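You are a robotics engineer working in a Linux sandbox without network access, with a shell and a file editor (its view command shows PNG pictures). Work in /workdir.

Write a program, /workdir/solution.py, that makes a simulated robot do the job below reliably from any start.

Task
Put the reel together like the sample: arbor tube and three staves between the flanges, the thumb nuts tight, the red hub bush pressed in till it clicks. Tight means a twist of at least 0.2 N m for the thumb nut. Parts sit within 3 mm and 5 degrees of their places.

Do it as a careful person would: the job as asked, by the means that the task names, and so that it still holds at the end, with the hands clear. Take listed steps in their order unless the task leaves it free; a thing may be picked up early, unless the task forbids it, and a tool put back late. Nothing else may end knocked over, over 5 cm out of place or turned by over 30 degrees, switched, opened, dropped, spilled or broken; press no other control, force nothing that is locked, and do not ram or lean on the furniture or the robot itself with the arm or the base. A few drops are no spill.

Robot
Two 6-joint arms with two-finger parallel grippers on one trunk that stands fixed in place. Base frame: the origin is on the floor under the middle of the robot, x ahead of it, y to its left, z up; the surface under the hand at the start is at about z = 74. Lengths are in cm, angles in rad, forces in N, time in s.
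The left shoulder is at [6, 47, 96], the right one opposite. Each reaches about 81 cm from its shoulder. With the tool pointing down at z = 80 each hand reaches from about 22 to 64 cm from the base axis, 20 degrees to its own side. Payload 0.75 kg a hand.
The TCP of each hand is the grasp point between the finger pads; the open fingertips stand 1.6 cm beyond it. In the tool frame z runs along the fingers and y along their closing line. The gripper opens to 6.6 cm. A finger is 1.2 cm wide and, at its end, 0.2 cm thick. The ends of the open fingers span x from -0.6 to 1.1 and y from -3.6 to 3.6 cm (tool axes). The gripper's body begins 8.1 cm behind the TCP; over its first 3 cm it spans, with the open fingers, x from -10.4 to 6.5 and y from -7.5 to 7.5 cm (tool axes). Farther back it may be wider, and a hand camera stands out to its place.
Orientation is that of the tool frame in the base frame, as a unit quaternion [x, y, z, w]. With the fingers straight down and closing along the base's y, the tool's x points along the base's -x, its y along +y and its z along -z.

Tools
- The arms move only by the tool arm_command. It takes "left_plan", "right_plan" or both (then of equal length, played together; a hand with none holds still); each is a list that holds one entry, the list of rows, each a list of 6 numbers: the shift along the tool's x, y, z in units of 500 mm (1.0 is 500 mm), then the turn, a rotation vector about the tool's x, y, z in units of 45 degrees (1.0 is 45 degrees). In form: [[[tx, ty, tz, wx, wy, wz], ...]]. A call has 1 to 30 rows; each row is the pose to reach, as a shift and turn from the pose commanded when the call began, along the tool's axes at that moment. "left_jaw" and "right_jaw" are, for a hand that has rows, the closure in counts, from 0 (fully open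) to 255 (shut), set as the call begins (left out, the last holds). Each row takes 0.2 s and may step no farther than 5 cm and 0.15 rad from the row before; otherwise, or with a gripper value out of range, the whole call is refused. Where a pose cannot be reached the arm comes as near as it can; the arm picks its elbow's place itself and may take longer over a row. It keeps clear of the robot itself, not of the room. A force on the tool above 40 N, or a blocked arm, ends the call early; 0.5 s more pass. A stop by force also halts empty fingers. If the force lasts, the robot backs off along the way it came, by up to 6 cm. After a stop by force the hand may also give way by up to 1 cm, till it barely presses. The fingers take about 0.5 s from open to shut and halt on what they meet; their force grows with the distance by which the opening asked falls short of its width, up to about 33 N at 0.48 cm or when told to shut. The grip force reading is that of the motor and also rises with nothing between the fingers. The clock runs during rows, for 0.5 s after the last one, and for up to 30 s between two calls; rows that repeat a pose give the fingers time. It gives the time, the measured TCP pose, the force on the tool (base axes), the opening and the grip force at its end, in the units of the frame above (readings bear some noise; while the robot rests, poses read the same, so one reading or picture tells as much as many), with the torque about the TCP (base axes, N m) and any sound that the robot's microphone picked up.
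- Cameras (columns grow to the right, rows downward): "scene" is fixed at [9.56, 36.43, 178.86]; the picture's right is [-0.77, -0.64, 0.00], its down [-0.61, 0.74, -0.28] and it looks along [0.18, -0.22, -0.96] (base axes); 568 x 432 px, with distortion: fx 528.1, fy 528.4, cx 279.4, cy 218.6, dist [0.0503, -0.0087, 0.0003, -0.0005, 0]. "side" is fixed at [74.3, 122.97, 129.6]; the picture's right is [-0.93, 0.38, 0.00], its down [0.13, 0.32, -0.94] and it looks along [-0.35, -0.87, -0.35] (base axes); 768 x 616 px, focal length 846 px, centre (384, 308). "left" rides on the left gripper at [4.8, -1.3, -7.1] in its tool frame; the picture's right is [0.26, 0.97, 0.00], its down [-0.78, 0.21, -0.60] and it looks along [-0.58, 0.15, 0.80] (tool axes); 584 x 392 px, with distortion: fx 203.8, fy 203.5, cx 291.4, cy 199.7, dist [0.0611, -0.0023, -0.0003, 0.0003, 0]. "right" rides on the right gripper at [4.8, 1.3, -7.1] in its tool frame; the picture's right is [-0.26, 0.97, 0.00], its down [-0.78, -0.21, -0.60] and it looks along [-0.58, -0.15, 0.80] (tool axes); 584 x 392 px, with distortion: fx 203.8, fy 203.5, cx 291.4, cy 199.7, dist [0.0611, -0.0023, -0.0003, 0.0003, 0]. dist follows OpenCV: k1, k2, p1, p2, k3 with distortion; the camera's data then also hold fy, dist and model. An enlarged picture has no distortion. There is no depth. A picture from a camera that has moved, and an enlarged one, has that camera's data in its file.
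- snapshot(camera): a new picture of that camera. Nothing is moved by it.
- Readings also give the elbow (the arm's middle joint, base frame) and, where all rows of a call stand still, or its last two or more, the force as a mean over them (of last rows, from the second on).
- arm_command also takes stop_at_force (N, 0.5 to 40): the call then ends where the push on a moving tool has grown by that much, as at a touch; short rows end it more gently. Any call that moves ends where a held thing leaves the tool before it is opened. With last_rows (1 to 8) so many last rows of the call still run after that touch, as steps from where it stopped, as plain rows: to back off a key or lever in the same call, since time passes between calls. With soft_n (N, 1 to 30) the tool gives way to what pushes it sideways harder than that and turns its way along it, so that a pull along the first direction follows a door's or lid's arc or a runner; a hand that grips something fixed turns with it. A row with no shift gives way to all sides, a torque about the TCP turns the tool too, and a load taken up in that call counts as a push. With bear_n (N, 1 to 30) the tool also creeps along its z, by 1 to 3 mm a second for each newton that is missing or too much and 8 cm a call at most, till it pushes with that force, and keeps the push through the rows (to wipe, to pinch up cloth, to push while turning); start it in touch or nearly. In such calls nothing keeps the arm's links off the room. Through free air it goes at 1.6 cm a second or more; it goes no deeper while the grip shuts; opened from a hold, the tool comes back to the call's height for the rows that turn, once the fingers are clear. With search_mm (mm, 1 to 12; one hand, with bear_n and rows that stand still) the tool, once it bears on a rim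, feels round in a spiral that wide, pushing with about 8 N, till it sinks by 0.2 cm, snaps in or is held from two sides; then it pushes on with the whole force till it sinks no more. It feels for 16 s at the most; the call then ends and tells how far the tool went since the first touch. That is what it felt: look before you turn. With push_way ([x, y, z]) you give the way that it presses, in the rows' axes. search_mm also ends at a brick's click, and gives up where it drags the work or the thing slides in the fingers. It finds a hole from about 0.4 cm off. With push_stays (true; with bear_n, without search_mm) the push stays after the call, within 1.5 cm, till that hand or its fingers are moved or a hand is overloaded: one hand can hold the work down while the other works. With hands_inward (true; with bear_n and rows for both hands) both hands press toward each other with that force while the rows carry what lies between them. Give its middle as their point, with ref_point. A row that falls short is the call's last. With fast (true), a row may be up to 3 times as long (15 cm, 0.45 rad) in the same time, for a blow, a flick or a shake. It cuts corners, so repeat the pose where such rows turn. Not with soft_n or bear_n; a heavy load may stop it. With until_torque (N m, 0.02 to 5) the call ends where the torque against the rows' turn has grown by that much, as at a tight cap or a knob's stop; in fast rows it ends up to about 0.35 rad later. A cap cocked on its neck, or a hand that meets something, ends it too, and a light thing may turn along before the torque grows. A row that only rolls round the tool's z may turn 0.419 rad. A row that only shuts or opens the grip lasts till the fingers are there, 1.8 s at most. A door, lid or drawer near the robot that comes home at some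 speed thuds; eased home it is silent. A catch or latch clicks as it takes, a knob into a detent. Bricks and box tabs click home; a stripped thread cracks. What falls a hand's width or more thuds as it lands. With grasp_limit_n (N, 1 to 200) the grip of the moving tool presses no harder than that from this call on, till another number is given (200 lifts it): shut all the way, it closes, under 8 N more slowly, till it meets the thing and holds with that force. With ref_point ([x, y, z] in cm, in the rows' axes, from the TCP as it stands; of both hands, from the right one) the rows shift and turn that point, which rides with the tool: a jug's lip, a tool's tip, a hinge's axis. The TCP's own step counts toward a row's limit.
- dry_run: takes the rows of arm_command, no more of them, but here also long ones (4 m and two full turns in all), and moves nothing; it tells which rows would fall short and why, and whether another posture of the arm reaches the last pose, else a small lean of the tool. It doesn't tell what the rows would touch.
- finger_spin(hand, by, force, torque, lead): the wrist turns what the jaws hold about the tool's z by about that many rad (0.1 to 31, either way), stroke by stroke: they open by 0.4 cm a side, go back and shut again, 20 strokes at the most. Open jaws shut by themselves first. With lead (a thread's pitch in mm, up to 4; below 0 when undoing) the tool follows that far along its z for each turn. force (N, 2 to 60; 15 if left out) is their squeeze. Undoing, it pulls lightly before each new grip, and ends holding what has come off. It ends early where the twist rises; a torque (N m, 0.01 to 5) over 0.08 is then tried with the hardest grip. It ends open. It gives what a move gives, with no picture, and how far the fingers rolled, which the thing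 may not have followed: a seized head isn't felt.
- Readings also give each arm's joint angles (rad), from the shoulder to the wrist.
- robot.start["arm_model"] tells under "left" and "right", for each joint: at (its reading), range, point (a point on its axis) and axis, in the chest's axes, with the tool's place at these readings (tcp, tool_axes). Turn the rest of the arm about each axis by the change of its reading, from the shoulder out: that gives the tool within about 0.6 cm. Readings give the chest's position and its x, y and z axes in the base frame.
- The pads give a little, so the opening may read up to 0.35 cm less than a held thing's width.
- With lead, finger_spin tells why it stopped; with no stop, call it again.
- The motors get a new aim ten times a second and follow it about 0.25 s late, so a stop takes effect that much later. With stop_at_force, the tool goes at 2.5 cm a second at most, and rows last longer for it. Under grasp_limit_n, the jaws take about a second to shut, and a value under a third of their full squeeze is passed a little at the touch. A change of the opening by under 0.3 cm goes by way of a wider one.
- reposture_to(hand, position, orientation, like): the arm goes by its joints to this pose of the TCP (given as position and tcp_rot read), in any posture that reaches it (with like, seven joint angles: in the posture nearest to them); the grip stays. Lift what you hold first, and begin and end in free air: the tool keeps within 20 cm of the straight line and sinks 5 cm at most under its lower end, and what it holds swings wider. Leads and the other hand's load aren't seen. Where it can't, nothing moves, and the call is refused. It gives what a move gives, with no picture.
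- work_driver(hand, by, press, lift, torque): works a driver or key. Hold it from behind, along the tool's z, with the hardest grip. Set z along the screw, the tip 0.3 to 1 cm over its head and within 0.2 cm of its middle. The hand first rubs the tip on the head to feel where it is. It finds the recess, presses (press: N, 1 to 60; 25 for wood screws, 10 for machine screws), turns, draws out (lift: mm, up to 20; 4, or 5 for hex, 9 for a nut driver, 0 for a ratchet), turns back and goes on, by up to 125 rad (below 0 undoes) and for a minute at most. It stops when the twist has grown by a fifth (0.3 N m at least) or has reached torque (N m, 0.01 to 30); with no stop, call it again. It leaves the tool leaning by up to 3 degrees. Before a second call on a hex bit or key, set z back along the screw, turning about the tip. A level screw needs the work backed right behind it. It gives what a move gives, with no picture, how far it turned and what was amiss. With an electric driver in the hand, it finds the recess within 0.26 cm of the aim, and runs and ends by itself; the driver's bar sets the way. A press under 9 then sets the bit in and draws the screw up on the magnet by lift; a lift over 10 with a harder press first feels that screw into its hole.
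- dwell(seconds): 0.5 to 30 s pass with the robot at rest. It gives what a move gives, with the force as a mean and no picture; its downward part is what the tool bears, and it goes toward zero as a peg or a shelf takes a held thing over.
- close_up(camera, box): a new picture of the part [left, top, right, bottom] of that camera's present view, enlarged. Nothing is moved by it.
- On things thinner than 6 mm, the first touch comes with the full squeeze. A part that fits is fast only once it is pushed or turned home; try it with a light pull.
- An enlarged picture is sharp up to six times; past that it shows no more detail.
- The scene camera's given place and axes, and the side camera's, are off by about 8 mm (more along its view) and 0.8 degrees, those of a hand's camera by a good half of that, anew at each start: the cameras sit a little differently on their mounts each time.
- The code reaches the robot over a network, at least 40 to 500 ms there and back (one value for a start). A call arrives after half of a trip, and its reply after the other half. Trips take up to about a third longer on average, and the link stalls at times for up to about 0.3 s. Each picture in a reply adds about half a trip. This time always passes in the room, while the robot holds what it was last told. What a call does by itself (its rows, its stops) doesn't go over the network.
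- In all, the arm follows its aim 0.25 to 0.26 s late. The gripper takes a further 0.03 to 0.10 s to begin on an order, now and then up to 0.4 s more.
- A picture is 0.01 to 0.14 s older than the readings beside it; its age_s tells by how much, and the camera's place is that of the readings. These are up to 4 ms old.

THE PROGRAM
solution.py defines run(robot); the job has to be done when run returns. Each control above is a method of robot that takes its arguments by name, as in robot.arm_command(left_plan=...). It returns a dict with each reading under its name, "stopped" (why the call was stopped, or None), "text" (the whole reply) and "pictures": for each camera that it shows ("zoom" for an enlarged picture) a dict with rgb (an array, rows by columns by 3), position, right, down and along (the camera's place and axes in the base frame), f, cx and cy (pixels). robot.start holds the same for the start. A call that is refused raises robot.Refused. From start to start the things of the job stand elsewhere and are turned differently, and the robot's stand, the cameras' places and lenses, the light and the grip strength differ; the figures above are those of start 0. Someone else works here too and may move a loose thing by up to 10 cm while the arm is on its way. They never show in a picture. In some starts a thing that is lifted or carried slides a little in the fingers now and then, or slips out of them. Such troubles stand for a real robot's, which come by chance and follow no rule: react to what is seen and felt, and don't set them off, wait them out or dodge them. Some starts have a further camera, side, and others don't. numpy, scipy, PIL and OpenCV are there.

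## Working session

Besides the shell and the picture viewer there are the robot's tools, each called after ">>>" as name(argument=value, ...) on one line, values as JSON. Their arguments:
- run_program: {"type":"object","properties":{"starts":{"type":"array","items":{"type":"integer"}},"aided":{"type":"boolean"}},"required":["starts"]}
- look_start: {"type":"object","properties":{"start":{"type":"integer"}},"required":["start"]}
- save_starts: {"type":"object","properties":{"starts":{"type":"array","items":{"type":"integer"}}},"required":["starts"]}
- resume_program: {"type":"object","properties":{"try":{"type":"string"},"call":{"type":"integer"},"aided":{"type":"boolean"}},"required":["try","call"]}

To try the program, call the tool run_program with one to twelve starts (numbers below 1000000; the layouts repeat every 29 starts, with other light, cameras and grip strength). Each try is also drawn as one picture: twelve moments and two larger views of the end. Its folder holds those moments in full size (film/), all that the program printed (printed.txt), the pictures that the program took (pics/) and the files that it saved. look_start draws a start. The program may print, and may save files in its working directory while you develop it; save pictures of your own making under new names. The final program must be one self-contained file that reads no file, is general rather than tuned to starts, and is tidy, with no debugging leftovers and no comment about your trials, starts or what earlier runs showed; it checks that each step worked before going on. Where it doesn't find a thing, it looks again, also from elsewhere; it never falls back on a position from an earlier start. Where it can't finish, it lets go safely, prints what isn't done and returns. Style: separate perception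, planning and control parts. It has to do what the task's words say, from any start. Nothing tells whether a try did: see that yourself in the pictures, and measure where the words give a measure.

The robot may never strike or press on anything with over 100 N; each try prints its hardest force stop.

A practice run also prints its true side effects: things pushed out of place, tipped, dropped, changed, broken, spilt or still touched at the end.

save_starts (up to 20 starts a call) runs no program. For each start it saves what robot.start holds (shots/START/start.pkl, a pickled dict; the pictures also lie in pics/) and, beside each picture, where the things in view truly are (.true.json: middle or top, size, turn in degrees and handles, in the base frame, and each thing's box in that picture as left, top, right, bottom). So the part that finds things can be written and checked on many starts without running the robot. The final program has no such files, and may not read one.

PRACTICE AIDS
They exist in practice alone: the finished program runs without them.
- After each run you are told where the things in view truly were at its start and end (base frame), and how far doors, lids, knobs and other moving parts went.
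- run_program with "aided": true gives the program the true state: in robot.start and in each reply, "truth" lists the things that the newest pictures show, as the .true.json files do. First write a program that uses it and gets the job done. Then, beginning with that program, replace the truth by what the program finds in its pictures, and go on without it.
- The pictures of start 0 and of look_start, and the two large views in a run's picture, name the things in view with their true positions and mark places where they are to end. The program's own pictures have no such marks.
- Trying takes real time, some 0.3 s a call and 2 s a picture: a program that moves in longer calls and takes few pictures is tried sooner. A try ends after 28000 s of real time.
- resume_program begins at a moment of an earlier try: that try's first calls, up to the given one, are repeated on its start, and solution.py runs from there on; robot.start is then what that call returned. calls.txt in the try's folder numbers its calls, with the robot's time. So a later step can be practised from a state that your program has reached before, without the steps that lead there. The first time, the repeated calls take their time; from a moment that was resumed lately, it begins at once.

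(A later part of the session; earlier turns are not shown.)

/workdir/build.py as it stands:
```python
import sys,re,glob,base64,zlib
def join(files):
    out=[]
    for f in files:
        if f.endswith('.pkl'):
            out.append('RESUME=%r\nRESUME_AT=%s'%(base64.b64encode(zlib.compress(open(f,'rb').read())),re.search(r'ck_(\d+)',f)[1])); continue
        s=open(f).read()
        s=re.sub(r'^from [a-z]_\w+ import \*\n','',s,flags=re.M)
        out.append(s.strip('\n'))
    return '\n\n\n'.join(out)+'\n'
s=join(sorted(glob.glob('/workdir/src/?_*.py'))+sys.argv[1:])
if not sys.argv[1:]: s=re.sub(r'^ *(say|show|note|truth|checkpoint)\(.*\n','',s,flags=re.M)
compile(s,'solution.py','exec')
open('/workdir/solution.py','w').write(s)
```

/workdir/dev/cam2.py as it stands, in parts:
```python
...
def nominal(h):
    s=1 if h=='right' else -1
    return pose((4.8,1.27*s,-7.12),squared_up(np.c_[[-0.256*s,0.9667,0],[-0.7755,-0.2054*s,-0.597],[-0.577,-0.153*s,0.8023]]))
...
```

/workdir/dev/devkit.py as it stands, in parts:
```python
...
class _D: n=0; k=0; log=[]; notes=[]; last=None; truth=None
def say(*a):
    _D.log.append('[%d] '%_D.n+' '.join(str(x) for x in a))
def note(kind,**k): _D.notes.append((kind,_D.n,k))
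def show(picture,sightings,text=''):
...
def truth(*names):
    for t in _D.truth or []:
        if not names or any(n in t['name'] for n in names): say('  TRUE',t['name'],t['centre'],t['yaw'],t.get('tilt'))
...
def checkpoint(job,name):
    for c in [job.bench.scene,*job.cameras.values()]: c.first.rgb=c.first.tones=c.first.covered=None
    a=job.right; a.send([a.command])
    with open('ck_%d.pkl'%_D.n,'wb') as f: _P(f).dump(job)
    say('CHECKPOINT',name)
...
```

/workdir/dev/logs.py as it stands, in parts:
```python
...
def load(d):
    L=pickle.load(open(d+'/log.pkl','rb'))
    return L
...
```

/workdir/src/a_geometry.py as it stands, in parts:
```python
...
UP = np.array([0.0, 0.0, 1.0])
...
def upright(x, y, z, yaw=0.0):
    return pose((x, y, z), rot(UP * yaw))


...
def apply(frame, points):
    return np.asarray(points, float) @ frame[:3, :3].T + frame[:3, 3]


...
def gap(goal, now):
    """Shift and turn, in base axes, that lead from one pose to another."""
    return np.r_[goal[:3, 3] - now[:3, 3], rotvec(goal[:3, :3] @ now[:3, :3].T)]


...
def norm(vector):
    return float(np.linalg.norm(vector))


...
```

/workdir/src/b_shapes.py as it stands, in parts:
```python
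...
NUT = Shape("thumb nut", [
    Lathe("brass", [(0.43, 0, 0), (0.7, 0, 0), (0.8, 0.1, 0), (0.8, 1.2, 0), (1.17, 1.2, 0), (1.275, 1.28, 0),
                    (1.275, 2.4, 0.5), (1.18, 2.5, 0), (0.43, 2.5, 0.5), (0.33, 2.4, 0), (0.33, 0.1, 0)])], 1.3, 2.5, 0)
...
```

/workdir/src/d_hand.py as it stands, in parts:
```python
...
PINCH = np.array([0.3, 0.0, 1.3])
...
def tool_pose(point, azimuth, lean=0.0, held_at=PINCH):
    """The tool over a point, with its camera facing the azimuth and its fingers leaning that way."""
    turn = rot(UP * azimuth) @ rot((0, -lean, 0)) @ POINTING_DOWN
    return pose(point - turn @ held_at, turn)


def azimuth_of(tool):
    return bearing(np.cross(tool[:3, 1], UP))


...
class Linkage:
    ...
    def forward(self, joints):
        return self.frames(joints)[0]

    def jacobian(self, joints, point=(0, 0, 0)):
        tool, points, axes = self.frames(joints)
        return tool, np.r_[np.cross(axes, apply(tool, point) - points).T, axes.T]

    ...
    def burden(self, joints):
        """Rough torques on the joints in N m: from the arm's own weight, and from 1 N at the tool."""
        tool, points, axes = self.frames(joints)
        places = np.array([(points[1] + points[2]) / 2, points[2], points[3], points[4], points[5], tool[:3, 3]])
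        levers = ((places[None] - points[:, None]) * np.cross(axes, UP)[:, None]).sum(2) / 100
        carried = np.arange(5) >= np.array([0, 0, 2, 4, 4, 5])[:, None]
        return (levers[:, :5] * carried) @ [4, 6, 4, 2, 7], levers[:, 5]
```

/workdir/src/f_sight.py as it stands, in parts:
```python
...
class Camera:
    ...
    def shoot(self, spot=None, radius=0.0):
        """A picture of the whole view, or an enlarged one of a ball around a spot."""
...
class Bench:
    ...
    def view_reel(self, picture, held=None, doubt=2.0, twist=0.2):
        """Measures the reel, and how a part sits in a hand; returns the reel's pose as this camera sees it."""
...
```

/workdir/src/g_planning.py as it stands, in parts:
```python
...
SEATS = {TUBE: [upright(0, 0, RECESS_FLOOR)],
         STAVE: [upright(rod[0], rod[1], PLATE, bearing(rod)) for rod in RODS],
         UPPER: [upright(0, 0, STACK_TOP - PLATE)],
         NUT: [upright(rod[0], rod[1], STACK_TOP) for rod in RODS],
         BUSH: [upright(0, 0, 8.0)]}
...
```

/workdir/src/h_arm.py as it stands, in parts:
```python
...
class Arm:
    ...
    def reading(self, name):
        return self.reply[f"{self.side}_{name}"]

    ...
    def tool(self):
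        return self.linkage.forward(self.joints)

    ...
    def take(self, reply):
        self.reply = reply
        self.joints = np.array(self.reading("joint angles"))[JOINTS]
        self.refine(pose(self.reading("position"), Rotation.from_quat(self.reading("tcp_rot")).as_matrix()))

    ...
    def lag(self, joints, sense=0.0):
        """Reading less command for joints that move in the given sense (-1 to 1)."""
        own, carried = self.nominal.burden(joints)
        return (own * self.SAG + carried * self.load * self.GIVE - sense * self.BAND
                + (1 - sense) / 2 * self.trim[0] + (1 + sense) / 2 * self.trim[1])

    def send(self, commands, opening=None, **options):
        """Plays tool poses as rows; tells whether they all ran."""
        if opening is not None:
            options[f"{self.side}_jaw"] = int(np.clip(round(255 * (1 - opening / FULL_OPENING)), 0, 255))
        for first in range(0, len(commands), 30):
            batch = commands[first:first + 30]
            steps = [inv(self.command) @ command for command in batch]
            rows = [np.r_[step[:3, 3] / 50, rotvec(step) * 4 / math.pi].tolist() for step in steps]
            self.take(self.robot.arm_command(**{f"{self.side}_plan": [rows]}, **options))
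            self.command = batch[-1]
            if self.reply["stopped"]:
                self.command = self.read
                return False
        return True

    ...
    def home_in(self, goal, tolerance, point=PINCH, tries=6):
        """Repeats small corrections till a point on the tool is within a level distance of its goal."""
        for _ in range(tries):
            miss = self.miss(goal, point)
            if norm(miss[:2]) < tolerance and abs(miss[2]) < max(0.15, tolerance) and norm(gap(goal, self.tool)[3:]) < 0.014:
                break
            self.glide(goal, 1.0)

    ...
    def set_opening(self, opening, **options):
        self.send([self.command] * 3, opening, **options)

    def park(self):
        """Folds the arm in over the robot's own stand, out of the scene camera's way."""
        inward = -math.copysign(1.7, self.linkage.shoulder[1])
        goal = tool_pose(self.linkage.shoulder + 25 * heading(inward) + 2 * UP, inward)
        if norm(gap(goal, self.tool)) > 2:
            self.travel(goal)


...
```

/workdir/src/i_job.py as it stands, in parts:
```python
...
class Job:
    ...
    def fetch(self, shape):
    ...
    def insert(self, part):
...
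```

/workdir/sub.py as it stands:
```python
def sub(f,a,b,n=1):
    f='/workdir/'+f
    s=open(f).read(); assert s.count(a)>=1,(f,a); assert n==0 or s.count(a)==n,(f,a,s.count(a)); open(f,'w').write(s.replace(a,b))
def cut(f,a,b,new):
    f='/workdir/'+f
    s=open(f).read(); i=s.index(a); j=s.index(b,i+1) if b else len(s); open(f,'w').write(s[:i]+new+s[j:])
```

View /workdir/view/a.png

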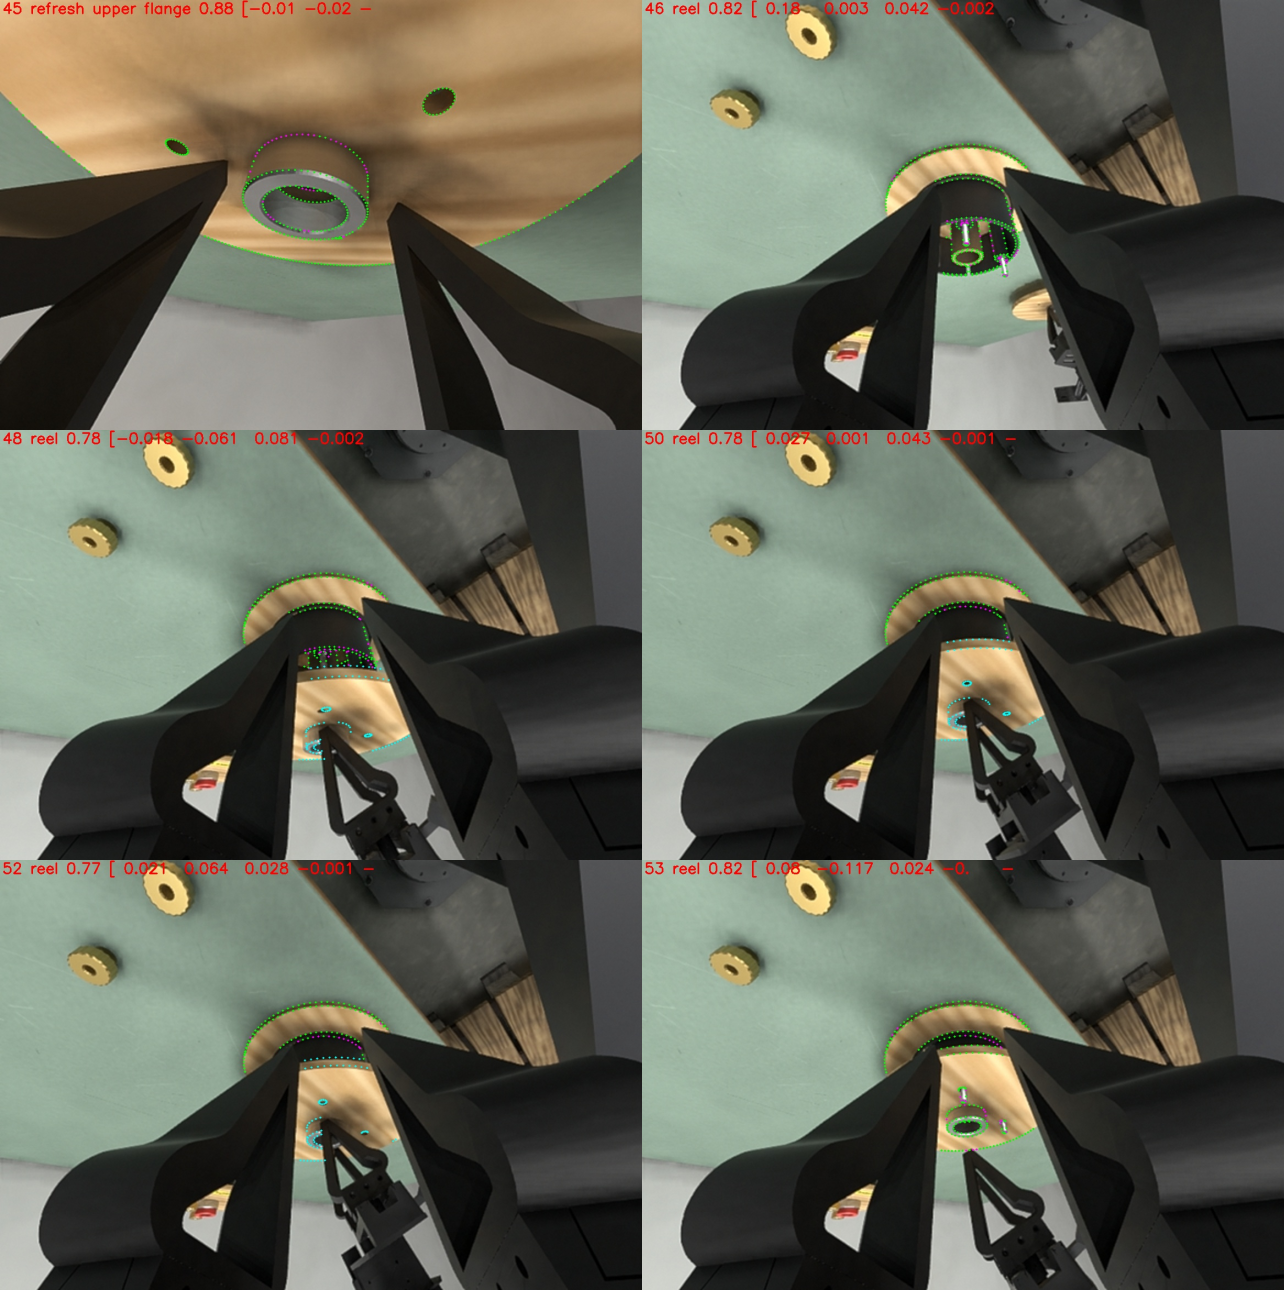

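```bash
cd /workdir && cat > dev/m2.py <<'EOF'
def main(robot,job):
    arm=job.right; cam=job.cameras[arm]; bench=job.bench
    part=job.fetch(NUT); seat=job.insert(part); truth('nut')
    checkpoint(job,'nut on rod')
    for by in (3,6,20,30,30,30):
        before=arm.read
        r=robot.finger_spin(hand='right',by=by,lead=1.0,torque=0.3)
        say(r['text']); arm.take(r); arm.command=arm.read
        say('moved',gap(arm.read,before))
        p=cam.shoot(apply(arm.tool,PINCH),6); show(p,[],'spin'); truth('nut','lower')
EOF
python build.py dev/devkit.py dev/m2.py runs/014_start6/ck_238.pkl
```

```text
(no output)
```

>>> resume_program(try="014_start6", call=238, aided=true)

```text
start 6: the program ran to its end; ended at 693 s after 34 calls; force stops 0; side effects: reel nut is still touched; picture: runs/015_start6/film.png
truly, at the start (base frame, cm): lower reel flange middle [51.2, -1.5, 78.6], turned -77.0 degrees; arbor tube middle [40.1, -22.9, 77.6], turned -80.0 degrees; upper reel flange middle [48.1, 28.0, 75.3], turned -42.0 degrees; barrel stave middle [62.9, -19.5, 77.0], turned -100.0 degrees; barrel stave middle [54.8, -25.6, 77.0], turned -86.0 degrees; barrel stave middle [57.9, -33.2, 77.0], turned -105.0 degrees; hub bush middle [31.2, 12.2, 75.2], turned -104.0 degrees; thumb nut middle [33.1, -30.5, 75.2], turned -75.0 degrees; thumb nut middle [42.0, -33.0, 75.2], turned -93.0 degrees; thumb nut middle [31.9, -35.7, 75.2], turned -124.0 degrees
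truly, at the end (base frame, cm): lower reel flange middle [39.8, -11.0, 78.6], turned -96.0 degrees; arbor tube middle [39.8, -11.1, 78.1], turned -54.0 degrees; upper reel flange middle [39.9, -11.1, 82.1], turned -96.0 degrees; barrel stave middle [37.9, -6.8, 77.9], turned 115.0 degrees; barrel stave middle [44.4, -11.5, 77.9], turned -6.0 degrees; barrel stave middle [37.2, -14.7, 77.9], turned -126.0 degrees; hub bush middle [31.2, 12.2, 75.2], turned -104.0 degrees; thumb nut middle [33.1, -30.5, 75.2], turned -75.0 degrees; thumb nut middle [42.0, -33.0, 75.2], turned -93.0 degrees; thumb nut middle [37.8, -6.5, 83.4], turned -25.0 degrees; sample reel middle [81.8, -4.5, 79.3], turned -90.0 degrees
[272]   TRUE thumb nut [37.8, -6.5, 83.4] -25.0 0
```

```bash
cd /workdir && ./L | cut -c1-400 | grep -v '^left_\|^chest'
```

```text
/workdir/runs/015_start6
[241] v1 refresh thumb nut 0.78 [-0.17 -0.68  0.14  0.    0.   -0.  ]
[244] v2 refresh thumb nut 0.86 [-0.11  0.01  0.18  0.   -0.   -0.  ]
[245] grasp miss [ 0.01  0.05 -0.03]
[246] width 2.46 2.55 24.0
[249] v3 grip 0.83 [0.064 0.001 0.005 0.    0.006 0.   ] sd [0.047 0.025 0.066 0.017 0.018 0.   ]
[249] v4 reel 0.86 [-0.093 -0.053  0.187 -0.004 -0.001 -0.003] sd [0.033 0.03  0.023 0.003 0.003 0.004] [0.68, 0.94, 0.8, 0.0, 0.0, 0.0]
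[253] v5 grip 0.81 [ 0.007 -0.    -0.014  0.001 -0.006 -0.   ] sd [0.049 0.027 0.069 0.017 0.018 0.   ]
[253] v6 reel 0.85 [ 0.024 -0.004  0.202 -0.004 -0.     0.004] sd [0.035 0.039 0.022 0.003 0.003 0.007] [0.66, 0.91, 0.75, 0.0, 0.0, 0.0]
[257] over [ 0.02  0.03 -0.4 ]
[258] down [0.07 0.05 0.74] [-2.3, -1.8, 0.7]
[259] v7 grip 0.83 [-0.015 -0.003  0.003  0.002 -0.018  0.   ] sd [0.047 0.028 0.071 0.017 0.019 0.   ]
[259] v8 reel 0.86 [-0.004 -0.038  0.216 -0.004 -0.001  0.002] sd [0.035 0.038 0.021 0.003 0.003 0.007] [0.72, 0.9, 0.94, 0.0, 0.0, 0.0]
[259] seen [-0.01  0.05 -0.75] [ 0.007 -0.006 -0.001]
[259]   TRUE thumb nut [33.1, -30.5, 75.2] -75.0 0
[259]   TRUE thumb nut [42.0, -33.0, 75.2] -93.0 0
[259]   TRUE thumb nut [38.6, -5.1, 83.6] -118.0 0
[260] CHECKPOINT nut on rod
[261] EXTRA finger_spin {'fingers rolled': 3.002, 'strokes': 3}
[261] time_s: 568.4
right_position: [38.59, -5.48, 84.54]
right_tcp_rot: [0.452, 0.891, -0.001, -0.035]
right_wrist_force: [-1.5, -0.5, 0.4]
right_mean force: [-1.32, -1.73, -0.05]
right_wrist_torque: [-0.03, 0.04, 0.04]
right_grip_width: 3.94
right_grip_force: 0.1
right_joint angles: [0.88, 0.744, 0.0, 1.154, 0.072, 1.264, 1.798]
right_elbow: [21.87, -28.03, 114.0]
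fingers rolled: 3.002
strokes: 3
[261] moved [-0.16   0.03  -0.45  -0.118  0.05  -1.727]
[262] v9 spin
[262]   TRUE lower reel flange [40.2, -9.8, 78.6] -100.0 0
[262]   TRUE thumb nut [33.1, -30.5, 75.2] -75.0 0
[262]   TRUE thumb nut [42.0, -33.0, 75.2] -93.0 0
[262]   TRUE thumb nut [38.5, -5.1, 83.6] 73.0 0
[263] EXTRA finger_spin {'fingers rolled': 6.004, 'strokes': 3}
[263] time_s: 614.3
right_position: [38.74, -5.75, 84.86]
right_tcp_rot: [0.341, 0.939, 0.003, -0.037]
right_wrist_force: [2.6, 2.8, 0.4]
right_mean force: [1.85, 1.86, 0.27]
right_wrist_torque: [-0.06, 0.0, 0.06]
right_grip_width: 6.6
right_grip_force: 0.0
right_joint angles: [0.873, 0.735, 0.0, 1.157, 0.077, 1.269, 1.546]
right_elbow: [21.72, -28.3, 114.39]
fingers rolled: 6.004
strokes: 3
[263] moved [ 0.193 -0.303  0.314  0.017 -0.002  0.241]
[264] v10 spin
[264]   TRUE lower reel flange [40.3, -9.9, 78.6] -100.0 0
[264]   TRUE thumb nut [33.1, -30.5, 75.2] -75.0 0
[264]   TRUE thumb nut [42.0, -33.0, 75.2] -93.0 0
[264]   TRUE thumb nut [38.6, -5.2, 83.5] 99.0 0
[265] STOP finger_spin the grip shut on nothing
[265] EXTRA finger_spin {'fingers rolled': 9.146, 'strokes': 5}
[265] time_s: 681.9
right_position: [38.32, -4.63, 83.82]
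right_tcp_rot: [0.785, 0.618, -0.012, -0.036]
right_wrist_force: [0.5, 0.8, 0.8]
right_mean force: [0.58, 0.62, 0.38]
right_wrist_torque: [0.01, 0.02, -0.02]
right_grip_width: 0.01
right_grip_force: 17.9
right_joint angles: [0.89, 0.764, 0.0, 1.138, 0.079, 1.246, 2.672]
right_elbow: [21.77, -27.59, 113.63]
fingers rolled: 9.146
strokes: 5
stopped: the grip shut on nothing
[265] moved [-0.373  1.102 -1.04  -0.065  0.038 -1.108]
[266] v11 spin
[266]   TRUE lower reel flange [39.8, -11.0, 78.6] -96.0 0
[266]   TRUE thumb nut [33.1, -30.5, 75.2] -75.0 0
[266]   TRUE thumb nut [42.0, -33.0, 75.2] -93.0 0
[266]   TRUE thumb nut [37.8, -6.5, 83.4] -25.0 0
[267] STOP finger_spin the jaws are shut, and hold nothing
[267] EXTRA finger_spin {'fingers rolled': 0.0, 'strokes': 0}
[267] time_s: 685.2
right_position: [38.3, -4.64, 83.8]
right_tcp_rot: [0.785, 0.618, -0.012, -0.036]
right_wrist_force: [1.3, 0.8, 1.0]
right_mean force: [0.75, 0.87, 0.61]
right_wrist_torque: [0.01, 0.0, -0.01]
right_grip_width: 0.01
right_grip_force: 17.7
right_joint angles: [0.89, 0.764, 0.0, 1.138, 0.079, 1.246, 2.672]
right_elbow: [21.77, -27.59, 113.63]
fingers rolled: 0.0
strokes: 0
stopped: the jaws are shut, and hold nothing
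[267] moved [ 0.011 -0.082 -0.035  0.003  0.002 -0.001]
[268] v12 spin
[268]   TRUE lower reel flange [39.8, -11.0, 78.6] -96.0 0
[268]   TRUE thumb nut [33.1, -30.5, 75.2] -75.0 0
[268]   TRUE thumb nut [42.0, -33.0, 75.2] -93.0 0
[268]   TRUE thumb nut [37.8, -6.5, 83.4] -25.0 0
[269] STOP finger_spin the jaws are shut, and hold nothing
[269] EXTRA finger_spin {'fingers rolled': 0.0, 'strokes': 0}
[269] time_s: 688.6
right_position: [38.3, -4.64, 83.8]
right_tcp_rot: [0.785, 0.618, -0.012, -0.036]
right_wrist_force: [1.2, 0.5, 0.4]
right_mean force: [0.67, 1.13, 1.19]
right_wrist_torque: [-0.04, 0.02, 0.01]
right_grip_width: 0.01
right_grip_force: 18.1
right_joint angles: [0.892, 0.764, 0.0, 1.138, 0.079, 1.246, 2.672]
right_elbow: [21.77, -27.59, 113.63]
fingers rolled: 0.0
strokes: 0
stopped: the jaws are shut, and hold nothing
[269] moved [ 0.023 -0.068 -0.018  0.003  0.001 -0.002]
[270] v13 spin
[270]   TRUE lower reel flange [39.8, -11.0, 78.6] -96.0 0
[270]   TRUE thumb nut [33.1, -30.5, 75.2] -75.0 0
[270]   TRUE thumb nut [42.0, -33.0, 75.2] -93.0 0
[270]   TRUE thumb nut [37.8, -6.5, 83.4] -25.0 0
[271] STOP finger_spin the jaws are shut, and hold nothing
[271] EXTRA finger_spin {'fingers rolled': 0.0, 'strokes': 0}
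[271] time_s: 691.9
right_position: [38.3, -4.65, 83.8]
right_tcp_rot: [0.785, 0.618, -0.012, -0.036]
right_wrist_force: [1.2, 0.6, 1.3]
right_mean force: [0.96, 1.08, 1.06]
right_wrist_torque: [-0.04, 0.05, 0.02]
right_grip_width: 0.01
right_grip_force: 17.2
right_joint angles: [0.892, 0.764, 0.0, 1.138, 0.079, 1.246, 2.672]
right_elbow: [21.77, -27.59, 113.63]
fingers rolled: 0.0
strokes: 0
stopped: the jaws are shut, and hold nothing
[271] moved [ 0.022 -0.078 -0.018  0.003  0.001 -0.002]
[272] v14 spin
[272]   TRUE lower reel flange [39.8, -11.0, 78.6] -96.0 0
[272]   TRUE thumb nut [33.1, -30.5, 75.2] -75.0 0
[272]   TRUE thumb nut [42.0, -33.0, 75.2] -93.0 0
[272]   TRUE thumb nut [37.8, -6.5, 83.4] -25.0 0
```

```bash
cd /workdir && ./V 2 6 8 9 10 11; python - <<'EOF'
import pickle,numpy as np
s=pickle.load(open('/workdir/shots/6/start.pkl','rb')); print(np.array(s['arm_model']['right']['range']))
EOF
```

```text
[[-3.05433  3.05433]
 [-1.81514  1.22173]
 [ 0.       0.     ]
 [ 0.03491  3.10669]
 [-3.05433  3.05433]
 [-1.8326   2.19911]
 [-3.05433  3.05433]]
```

View /workdir/view/a.png

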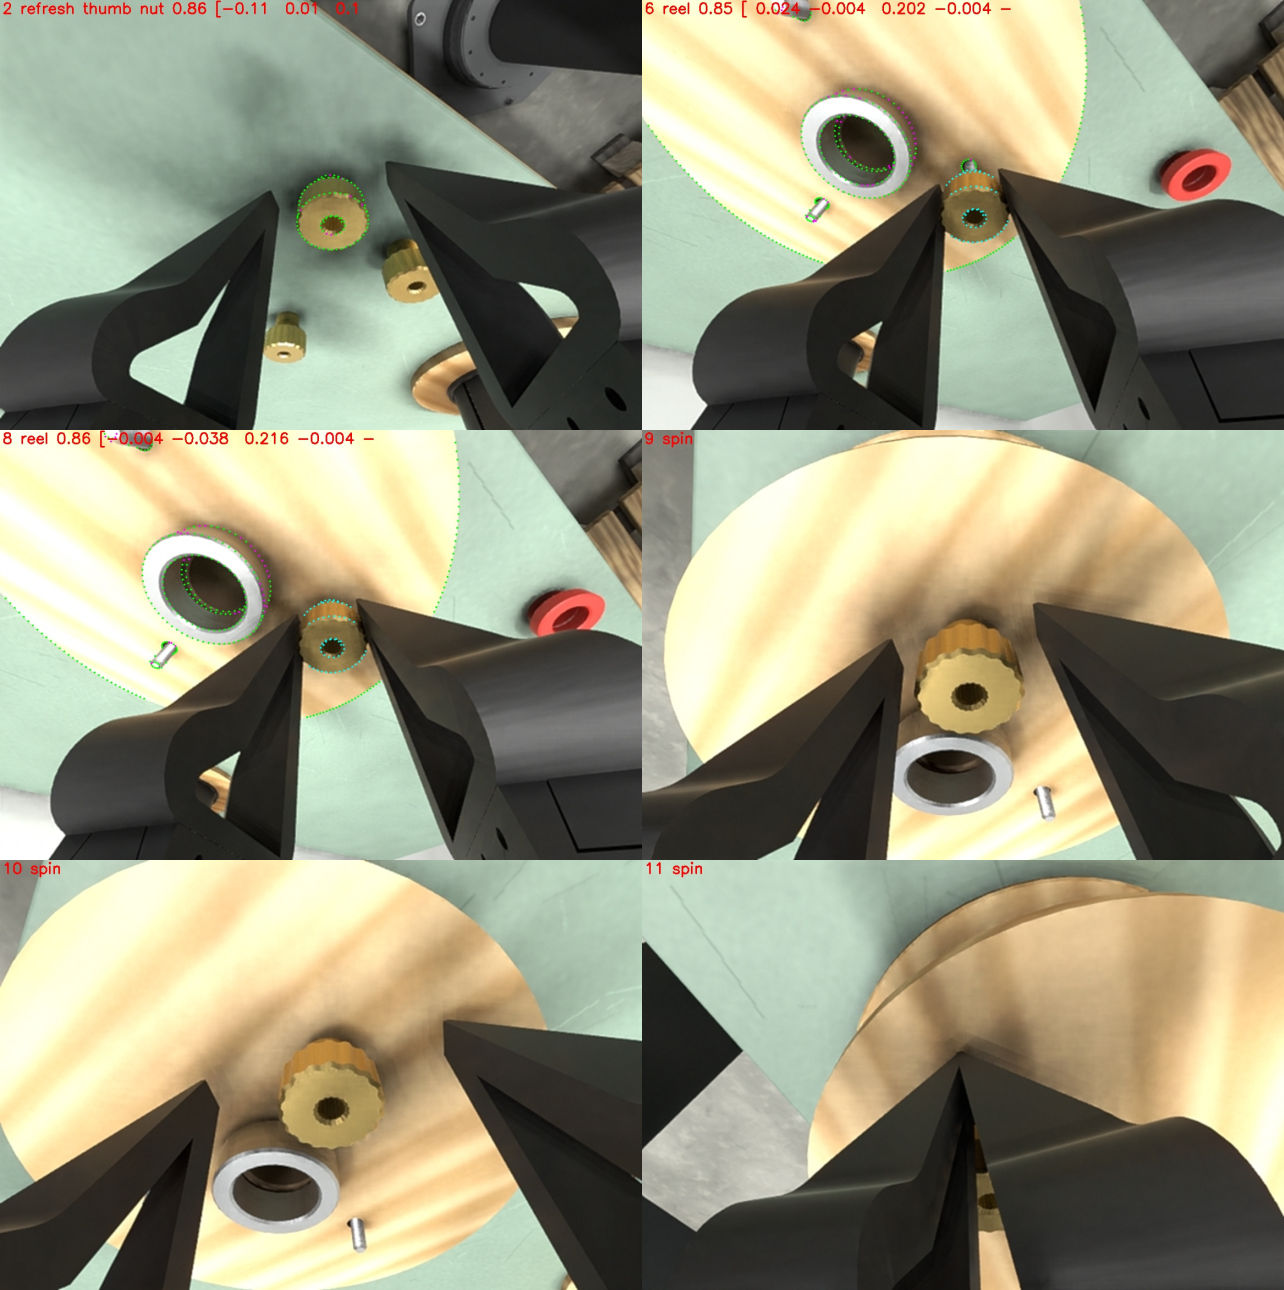

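```bash
cd /workdir && head -3 runs/015_start6/calls.txt; tail -15 runs/015_start6/calls.txt | cut -c1-150; python - <<'EOF'
from sub import *
sub('src/h_arm.py','''    def park(self):''','''    def roll(self, angle, step=0.4, **options):
        """Turns the last joint alone; tells whether it went all the way."""
        count = int(abs(angle) / step) + 1
        return self.send([self.command @ upright(0, 0, 0, angle * (k + 1) / count) for k in range(count)], **options)

    def park(self):''')
EOF
cat > dev/m2.py <<'EOF'
def main(robot,job):
    arm=job.right; cam=job.cameras[arm]; bench=job.bench
    def st(t): say(t,'q',arm.joints.round(3),'F',arm.reading('wrist_force'),'T',arm.reading('wrist_torque'),'w',arm.opening,apply(arm.tool,PINCH*UP).round(2), 'lag', gap(arm.command,arm.read).round(3))
    def tr(): 
        for t in _D.truth:
            if 'lower' in t['name'] or ('nut' in t['name'] and t['centre'][2]>80): say('     TRUE',t['name'],t['centre'],t['yaw'])
    st('start')
    for k in range(9):
        ok=arm.roll(2.75-arm.joints[5],until_torque=0.15); st('turned')
        p=cam.shoot(apply(arm.tool,PINCH),6); show(p,[],'spin'); tr()
        if not ok: say(arm.reply['text']); break
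        arm.set_opening(4.0); arm.roll(-2.75-arm.joints[5]); arm.set_opening(0); st('regrip')
        checkpoint(job,'regrip')
EOF
python build.py dev/devkit.py dev/m2.py runs/015_start6/ck_260.pkl
```

```text
1 5.4 s arm_command
2 11.0 s arm_command
3 11.6 s close_up
258 548.6 s arm_command
259 549.1 s close_up
260 552.0 s arm_command
261 568.4 s finger_spin
262 569.0 s close_up
263 614.3 s finger_spin
264 614.8 s close_up
265 681.9 s finger_spin
266 682.4 s close_up
267 685.2 s finger_spin
268 685.8 s close_up
269 688.6 s finger_spin
270 689.1 s close_up
271 691.9 s finger_spin
272 692.4 s close_up
```

>>> resume_program(try="015_start6", call=260, aided=true)

```text
start 6: the program ran to its end; ended at 647 s after 44 calls; force stops 0; side effects: reel nut is still touched; picture: runs/016_start6/film.png
truly, at the start (base frame, cm): lower reel flange middle [51.2, -1.5, 78.6], turned -77.0 degrees; arbor tube middle [40.1, -22.9, 77.6], turned -80.0 degrees; upper reel flange middle [48.1, 28.0, 75.3], turned -42.0 degrees; barrel stave middle [62.9, -19.5, 77.0], turned -100.0 degrees; barrel stave middle [54.8, -25.6, 77.0], turned -86.0 degrees; barrel stave middle [57.9, -33.2, 77.0], turned -105.0 degrees; hub bush middle [31.2, 12.2, 75.2], turned -104.0 degrees; thumb nut middle [33.1, -30.5, 75.2], turned -75.0 degrees; thumb nut middle [42.0, -33.0, 75.2], turned -93.0 degrees; thumb nut middle [31.9, -35.7, 75.2], turned -124.0 degrees
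truly, at the end (base frame, cm): lower reel flange middle [40.4, -9.1, 78.6], turned -106.0 degrees; arbor tube middle [40.5, -9.1, 78.0], turned -65.0 degrees; upper reel flange middle [40.4, -9.1, 82.1], turned -106.0 degrees; barrel stave middle [44.9, -10.4, 77.9], turned -16.0 degrees; barrel stave middle [37.2, -12.3, 77.9], turned -136.0 degrees; hub bush middle [31.2, 12.2, 75.2], turned -104.0 degrees; thumb nut middle [33.1, -30.5, 75.2], turned -75.0 degrees; thumb nut middle [42.0, -33.0, 75.2], turned -93.0 degrees; thumb nut middle [39.2, -4.3, 83.0], turned -143.0 degrees; sample reel middle [81.8, -4.5, 79.3], turned -90.0 degrees
[21.73, -28.32, 114.15]
right joints allow a turn about the tool's z of: [2.793, -3.142]
chest position: [0.01, -0.02, 95.99]
chest axes: [[1.0, 0.0, 0.0], [0.0, 1.0, 0.0], [0.0, 0.0, 1.0]]
stopped in row 9 (right hand): the torque grew by the amount asked; the commanded pose is now the measured one
```

```bash
cd /workdir && ./L | cut -c1-400 | grep -v '^left_\|^chest\|CHECK\|spin$'
```

```text
/workdir/runs/016_start6
[260] start q [0.875 0.743 1.138 0.079 1.282 0.057] F [-1.4, -3.3, -1.9] T [0.13, 0.15, -0.01] w 2.46 [38.42 -5.24 83.68] lag [ 0.405  0.563  1.737  0.035 -0.029  0.   ]
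[261] turned q [0.875 0.743 1.138 0.078 1.277 2.732] F [-0.1, 1.0, -2.3] T [-0.12, 0.11, 0.09] w 2.49 [38.46 -5.14 83.66] lag [ 0.365  0.473  1.757  0.033 -0.025 -0.019]
[262]      TRUE lower reel flange [40.3, -9.7, 78.6] -101.0
[262]      TRUE thumb nut [38.7, -5.0, 83.6] 89.0
[265] regrip q [ 0.874  0.742  1.141  0.077  1.27  -2.737] F [2.8, 3.2, 2.6] T [-0.14, 0.05, 0.0] w 2.53 [38.54 -5.13 83.65] lag [ 0.285  0.473  1.767  0.03  -0.023  0.   ]
[267] turned q [0.874 0.741 1.144 0.081 1.267 2.732] F [1.1, 0.2, -0.2] T [-0.02, 0.15, 0.06] w 2.53 [38.49 -5.1  83.62] lag [ 0.335  0.443  1.797  0.026 -0.023 -0.016]
[268]      TRUE lower reel flange [40.3, -9.8, 78.6] -101.0
[268]      TRUE thumb nut [38.7, -5.0, 83.5] 135.0
[271] regrip q [ 0.873  0.741  1.14   0.079  1.271 -2.745] F [0.2, -1.7, 0.2] T [0.15, -0.05, 0.0] w 2.44 [38.57 -5.13 83.72] lag [ 0.255  0.473  1.697  0.029 -0.024  0.004]
[273] turned q [0.876 0.741 1.143 0.081 1.267 2.734] F [0.4, 1.2, 0.2] T [-0.01, 0.09, 0.04] w 2.44 [38.44 -5.04 83.63] lag [ 0.385  0.383  1.787  0.026 -0.023 -0.013]
[274]      TRUE lower reel flange [40.2, -9.7, 78.6] -101.0
[274]      TRUE thumb nut [38.6, -5.0, 83.4] -179.0
[277] regrip q [ 0.876  0.74   1.143  0.077  1.271 -2.744] F [0.9, 0.3, 0.7] T [-0.02, 0.12, 0.02] w 2.51 [38.46 -5.13 83.7 ] lag [ 0.365  0.473  1.717  0.03  -0.023  0.002]
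[279] turned q [0.875 0.742 1.141 0.081 1.272 2.728] F [-0.6, -0.8, 0.0] T [-0.03, 0.05, 0.08] w 2.51 [38.42 -5.11 83.65] lag [ 0.395  0.443  1.757  0.029 -0.026 -0.018]
[280]      TRUE lower reel flange [40.2, -9.7, 78.6] -101.0
[280]      TRUE thumb nut [38.7, -5.0, 83.3] -132.0
[283] regrip q [ 0.874  0.74   1.143  0.082  1.269 -2.743] F [2.2, 2.7, 1.4] T [-0.12, 0.02, 0.01] w 2.47 [38.45 -5.09 83.67] lag [ 0.365  0.433  1.737  0.027 -0.026  0.005]
[285] turned q [0.874 0.74  1.147 0.081 1.265 2.727] F [-1.5, -1.4, 0.2] T [0.09, -0.1, 0.08] w 2.47 [38.48 -5.14 83.59] lag [ 0.345  0.483  1.827  0.026 -0.023 -0.018]
[286]      TRUE lower reel flange [40.2, -9.8, 78.6] -102.0
[286]      TRUE thumb nut [38.7, -5.0, 83.3] -86.0
[289] regrip q [ 0.873  0.739  1.139  0.079  1.27  -2.747] F [-0.5, -1.6, 0.6] T [-0.05, -0.04, -0.01] w 2.47 [38.59 -5.09 83.82] lag [ 0.235  0.433  1.597  0.026 -0.022  0.001]
[291] turned q [0.876 0.737 1.145 0.081 1.269 2.731] F [0.1, -1.3, 0.5] T [-0.05, 0.18, 0.07] w 2.42 [38.39 -5.07 83.77] lag [ 0.435  0.413  1.647  0.026 -0.023 -0.019]
[292]      TRUE lower reel flange [40.1, -9.9, 78.6] -102.0
[292]      TRUE thumb nut [38.5, -5.2, 83.2] -35.0
[295] regrip q [ 0.875  0.738  1.144  0.077  1.263 -2.742] F [2.7, 2.5, 0.4] T [-0.08, 0.01, -0.04] w 2.44 [38.59 -5.06 83.75] lag [ 0.235  0.413  1.667  0.025 -0.018 -0.001]
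[297] turned q [0.876 0.739 1.144 0.079 1.268 2.735] F [0.9, 0.7, 0.1] T [-0.03, 0.07, 0.05] w 2.42 [38.45 -5.08 83.69] lag [ 0.375  0.423  1.727  0.028 -0.021 -0.018]
[298]      TRUE lower reel flange [40.1, -10.1, 78.6] -102.0
[298]      TRUE thumb nut [38.6, -5.4, 83.1] 14.0
[301] regrip q [ 0.873  0.738  1.144  0.078  1.268 -2.741] F [-2.4, -1.9, 0.1] T [0.01, -0.11, -0.08] w 2.43 [38.57 -5.16 83.77] lag [ 0.255  0.503  1.647  0.028 -0.022  0.004]
[303] STOP arm_command stopped in row 9 (right hand): the torque grew by the amount asked; the commanded pose is now the measured one
[303] turned q [0.877 0.738 1.145 0.082 1.27  0.156] F [-1.7, -2.3, -0.1] T [0.03, 0.08, -0.25] w 2.19 [38.35 -5.07 83.74] lag [0. 0. 0. 0. 0. 0.]
[304]      TRUE lower reel flange [40.4, -9.1, 78.6] -106.0
[304]      TRUE thumb nut [39.2, -4.3, 83.0] -143.0
[304] time_s: 645.6
right_position: [38.68, -5.36, 85.05]
right_tcp_rot: [-0.34, 0.939, 0.031, -0.024]
right_wrist_force: [-1.7, -2.3, -0.1]
right_wrist_torque: [0.03, 0.08, -0.25]
right_grip_width: 2.19
right_grip_force: 23.8
right_joint angles: [0.876, 0.738, 0.0, 1.145, 0.082, 1.271, 0.155]
right_elbow: [21.73, -28.32, 114.15]
right joints allow a turn about the tool's z of: [2.793, -3.142]
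stopped in row 9 (right hand): the torque grew by the amount asked; the commanded pose is now the measured one
```

```bash
cd /workdir && cat > dev/m2.py <<'EOF'
def main(robot,job):
    arm=job.right; cam=job.cameras[arm]; bench=job.bench
    def st(t): say(t,'q',arm.joints[5].round(3),'F',arm.reading('wrist_force'),'T',arm.reading('wrist_torque'),'w',arm.opening,apply(arm.tool,PINCH*UP).round(2), 'lag', gap(arm.command,arm.read)[5].round(3))
    def tr(): 
        p=cam.shoot(apply(arm.tool,PINCH),4); show(p,[],'spin')
        say('     TRUE',[(t['centre'],t['yaw']) for t in _D.truth if 'lower' in t['name'] or ('nut' in t['name'] and t['centre'][2]>80)])
    st('start'); arm.set_opening(4.0); arm.roll(1.0)
    reel=bench.view_reel(cam.shoot()); seat=min(SEATS[NUT],key=lambda s:norm((reel@s)[:3,3]-arm.tool[:3,3]))
    arm.home_in(tool_pose((reel@seat)[:3,3]+UP*.65,azimuth_of(arm.tool),0,PINCH*UP),.06,PINCH*UP); tr()
    arm.set_opening(0); st('shut'); checkpoint(job,'deep')
    for k in range(6): arm.roll(.2); st('r')
    tr()
    for k in range(24):
        arm.roll(.07); st('r')
        if k%4==3: tr()
EOF
python build.py dev/devkit.py dev/m2.py runs/016_start6/ck_302.pkl
```

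```text
(no output)
```

>>> resume_program(try="016_start6", call=302, aided=true)

```text
start 6: the program ran to its end; ended at 702 s after 48 calls; force stops 0; side effects: reel nut is still touched; picture: runs/017_start6/film.png
truly, at the start (base frame, cm): lower reel flange middle [51.2, -1.5, 78.6], turned -77.0 degrees; arbor tube middle [40.1, -22.9, 77.6], turned -80.0 degrees; upper reel flange middle [48.1, 28.0, 75.3], turned -42.0 degrees; barrel stave middle [62.9, -19.5, 77.0], turned -100.0 degrees; barrel stave middle [54.8, -25.6, 77.0], turned -86.0 degrees; barrel stave middle [57.9, -33.2, 77.0], turned -105.0 degrees; hub bush middle [31.2, 12.2, 75.2], turned -104.0 degrees; thumb nut middle [33.1, -30.5, 75.2], turned -75.0 degrees; thumb nut middle [42.0, -33.0, 75.2], turned -93.0 degrees; thumb nut middle [31.9, -35.7, 75.2], turned -124.0 degrees
truly, at the end (base frame, cm): lower reel flange middle [39.9, -9.9, 78.6], turned -104.0 degrees; upper reel flange middle [39.9, -9.9, 82.1], turned -103.0 degrees; barrel stave middle [44.4, -11.0, 77.9], turned -14.0 degrees; barrel stave middle [36.7, -13.2, 77.9], turned -134.0 degrees; hub bush middle [31.2, 12.2, 75.2], turned -104.0 degrees; thumb nut middle [33.1, -30.5, 75.2], turned -75.0 degrees; thumb nut middle [42.0, -33.0, 75.2], turned -93.0 degrees; thumb nut middle [38.5, -5.1, 83.0], turned -143.0 degrees; sample reel middle [81.8, -4.5, 79.3], turned -90.0 degrees
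[350]      TRUE [([39.9, -9.9, 78.6], -104.0), ([38.5, -5.1, 83.0], -143.0)]
```

```bash
cd /workdir && ./L | cut -c1-400 | grep -v '^left_\|^chest\|spin$'
```

```text
/workdir/runs/017_start6
[302] start q -2.741 F [-2.3, -1.9, 0.8] T [0.07, -0.05, -0.08] w 2.43 [38.57 -5.16 83.77] lag 0.004
[305] v1 reel 0.81 [-0.344 -0.094  0.225 -0.001 -0.001 -0.022] sd [0.032 0.028 0.022 0.003 0.003 0.006] [0.58, 0.88, 0.84, 0.0, 0.0, 0.0]
[311]      TRUE [([40.0, -10.0, 78.6], -102.0), ([38.4, -5.2, 83.1], 15.0)]
[312] shut q -1.748 F [0.3, 1.5, 0.6] T [-0.14, 0.0, -0.02] w 2.45 [38.21 -5.28 82.76] lag 0.002
[313] CHECKPOINT deep
[314] r q -1.554 F [-1.4, -1.0, 0.4] T [-0.06, 0.11, 0.03] w 2.45 [38.21 -5.28 82.76] lag -0.004
[315] r q -1.362 F [-0.2, -1.0, 1.1] T [-0.17, 0.12, 0.06] w 2.45 [38.21 -5.27 82.76] lag -0.011
[316] r q -1.161 F [-0.2, -1.0, 0.1] T [-0.17, 0.16, 0.05] w 2.45 [38.21 -5.27 82.75] lag -0.01
[317] r q -0.963 F [-0.9, -1.5, -0.9] T [-0.1, 0.04, 0.09] w 2.45 [38.21 -5.27 82.75] lag -0.012
[318] r q -0.764 F [-0.6, -0.7, 0.4] T [-0.1, 0.16, 0.04] w 2.45 [38.23 -5.27 82.75] lag -0.013
[319] r q -0.558 F [-1.9, -2.8, -0.6] T [0.03, -0.03, 0.02] w 2.45 [38.23 -5.27 82.75] lag -0.008
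[320]      TRUE [([40.0, -9.9, 78.6], -102.0), ([38.5, -5.1, 83.1], -52.0)]
[321] r q -0.489 F [-1.7, -1.6, -0.7] T [-0.01, -0.01, 0.04] w 2.45 [38.24 -5.27 82.75] lag -0.008
[322] r q -0.416 F [-0.6, 0.0, 0.5] T [-0.08, 0.07, 0.03] w 2.45 [38.24 -5.27 82.74] lag -0.005
[323] r q -0.345 F [0.0, -0.8, 0.5] T [-0.06, 0.07, 0.06] w 2.45 [38.23 -5.27 82.74] lag -0.003
[324] r q -0.275 F [-1.7, -1.3, -0.6] T [0.0, 0.06, 0.05] w 2.45 [38.24 -5.27 82.74] lag -0.004
[325]      TRUE [([40.0, -9.9, 78.6], -102.0), ([38.5, -5.1, 83.1], -68.0)]
[326] r q -0.204 F [-0.1, -0.4, -0.1] T [-0.02, 0.09, 0.07] w 2.45 [38.23 -5.27 82.74] lag -0.004
[327] r q -0.135 F [1.1, 2.1, 0.6] T [-0.06, 0.16, 0.07] w 2.45 [38.25 -5.28 82.73] lag -0.005
[328] r q -0.066 F [1.7, 2.3, 1.0] T [0.01, 0.11, 0.07] w 2.45 [38.25 -5.27 82.73] lag -0.005
[329] r q 0.007 F [0.9, 0.0, 0.6] T [-0.07, 0.11, 0.06] w 2.45 [38.25 -5.27 82.73] lag -0.003
[330]      TRUE [([40.0, -9.9, 78.6], -102.0), ([38.5, -5.1, 83.1], -84.0)]
[331] r q 0.077 F [0.4, -0.9, -0.7] T [0.0, 0.08, 0.08] w 2.45 [38.25 -5.27 82.73] lag -0.003
[332] r q 0.143 F [-0.6, -1.2, 0.3] T [0.02, 0.02, 0.05] w 2.45 [38.25 -5.26 82.72] lag -0.006
[333] r q 0.217 F [1.2, -0.5, -0.5] T [-0.03, 0.05, 0.03] w 2.45 [38.25 -5.28 82.72] lag -0.002
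[334] r q 0.282 F [-0.6, 0.4, -0.6] T [-0.06, 0.11, 0.07] w 2.45 [38.25 -5.28 82.72] lag -0.007
[335]      TRUE [([40.0, -9.9, 78.6], -102.0), ([38.5, -5.1, 83.0], -100.0)]
[336] r q 0.353 F [1.1, 0.6, -0.2] T [-0.06, 0.09, 0.09] w 2.45 [38.25 -5.28 82.72] lag -0.007
[337] r q 0.424 F [0.7, 0.8, -0.8] T [-0.05, 0.1, 0.08] w 2.45 [38.25 -5.28 82.72] lag -0.007
[338] r q 0.494 F [0.7, 0.5, -0.6] T [-0.08, 0.09, 0.14] w 2.45 [38.26 -5.28 82.72] lag -0.005
[339] r q 0.557 F [0.0, -2.7, -0.4] T [-0.06, -0.16, 0.14] w 2.45 [38.26 -5.28 82.72] lag -0.012
[340]      TRUE [([40.0, -9.9, 78.6], -102.0), ([38.5, -5.1, 83.0], -115.0)]
[341] r q 0.627 F [0.8, 0.0, -0.1] T [-0.08, 0.1, 0.13] w 2.46 [38.25 -5.28 82.72] lag -0.012
[342] r q 0.699 F [1.6, -0.1, 0.1] T [0.0, 0.03, 0.15] w 2.46 [38.25 -5.28 82.72] lag -0.009
[343] r q 0.771 F [0.3, 0.5, -0.3] T [-0.01, 0.07, 0.19] w 2.46 [38.26 -5.28 82.72] lag -0.009
[344] r q 0.837 F [1.1, -0.2, 0.4] T [-0.03, 0.09, 0.2] w 2.46 [38.27 -5.29 82.72] lag -0.011
[345]      TRUE [([40.0, -9.9, 78.6], -102.0), ([38.5, -5.1, 83.0], -131.0)]
[346] r q 0.909 F [0.6, -0.4, 0.8] T [-0.02, 0.05, 0.21] w 2.46 [38.28 -5.29 82.72] lag -0.011
[347] r q 0.974 F [-0.9, -0.3, 0.4] T [-0.03, -0.05, 0.22] w 2.45 [38.26 -5.29 82.72] lag -0.015
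[348] r q 1.047 F [-0.2, 0.2, 0.1] T [-0.06, -0.02, 0.27] w 2.45 [38.24 -5.28 82.72] lag -0.013
[349] r q 1.113 F [0.2, -1.4, 0.0] T [-0.09, -0.04, 0.26] w 2.45 [38.26 -5.27 82.72] lag -0.016
[350]      TRUE [([39.9, -9.9, 78.6], -104.0), ([38.5, -5.1, 83.0], -143.0)]
```

```bash
cd /workdir && python - <<'EOF'
from sub import *
sub('src/h_arm.py','''            self.command = batch[-1]
''','''            self.command = batch[-1]
            note("send", side=self.side, q=self.joints, lag=np.linalg.solve(self.nominal.jacobian(self.joints)[1], gap(self.read, self.command)), J=self.nominal.jacobian(self.joints)[1], w=np.r_[self.reading("wrist_force"), self.reading("wrist_torque")], own=self.nominal.burden(self.joints)[0], read=self.read, command=self.command)
''')
EOF
cat > dev/m2.py <<'EOF'
def main(robot,job):
    arm=job.right; cam=job.cameras[arm]; bench=job.bench
    def st(t): say(t,'q',arm.joints.round(3),'F',arm.reading('wrist_force'),'T',arm.reading('wrist_torque'),'w',arm.opening,apply(arm.tool,PINCH*UP).round(2), 'lag', gap(arm.command,arm.read)[5].round(3))
    def tr(): 
        p=cam.shoot(apply(arm.tool,PINCH),4); show(p,[],'spin')
        say('     TRUE',[(t['centre'],t['yaw']) for t in _D.truth if 'lower' in t['name'] or ('nut' in t['name'] and t['centre'][2]>80)])
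    arm.roll(2.2,.2); st('r'); q=arm.joints
    for f in (3,6,9,12):
        arm.load=-f; arm.send([arm.nominal.forward(q-arm.lag(q))]*3); st('press')
    tr()
    for k in range(18):
        arm.roll(.12); st('r')
        if k%3==2: tr()
EOF
python build.py dev/devkit.py dev/m2.py runs/017_start6/ck_313.pkl
```

```text
(no output)
```

>>> resume_program(try="017_start6", call=313, aided=true)

```text
start 6: the program ran to its end; ended at 698 s after 30 calls; force stops 0; side effects: reel upper is still touched; reel nut is still touched; picture: runs/018_start6/film.png
truly, at the start (base frame, cm): lower reel flange middle [51.2, -1.5, 78.6], turned -77.0 degrees; arbor tube middle [40.1, -22.9, 77.6], turned -80.0 degrees; upper reel flange middle [48.1, 28.0, 75.3], turned -42.0 degrees; barrel stave middle [62.9, -19.5, 77.0], turned -100.0 degrees; barrel stave middle [54.8, -25.6, 77.0], turned -86.0 degrees; barrel stave middle [57.9, -33.2, 77.0], turned -105.0 degrees; hub bush middle [31.2, 12.2, 75.2], turned -104.0 degrees; thumb nut middle [33.1, -30.5, 75.2], turned -75.0 degrees; thumb nut middle [42.0, -33.0, 75.2], turned -93.0 degrees; thumb nut middle [31.9, -35.7, 75.2], turned -124.0 degrees
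truly, at the end (base frame, cm): lower reel flange middle [38.7, -10.1, 78.6], turned -114.0 degrees; arbor tube middle [38.7, -10.1, 78.0], turned -74.0 degrees; upper reel flange middle [38.7, -10.2, 82.1], turned -114.0 degrees; barrel stave middle [43.0, -12.1, 77.9], turned -24.0 degrees; barrel stave middle [35.0, -12.8, 77.9], turned -144.0 degrees; hub bush middle [31.2, 12.2, 75.2], turned -104.0 degrees; thumb nut middle [33.1, -30.5, 75.2], turned -75.0 degrees; thumb nut middle [42.0, -33.0, 75.2], turned -93.0 degrees; thumb nut middle [38.2, -5.2, 83.0], turned 134.0 degrees; sample reel middle [81.8, -4.5, 79.3], turned -90.0 degrees
[343]      TRUE [([38.7, -10.1, 78.6], -114.0), ([38.2, -5.2, 83.0], 134.0)]
```

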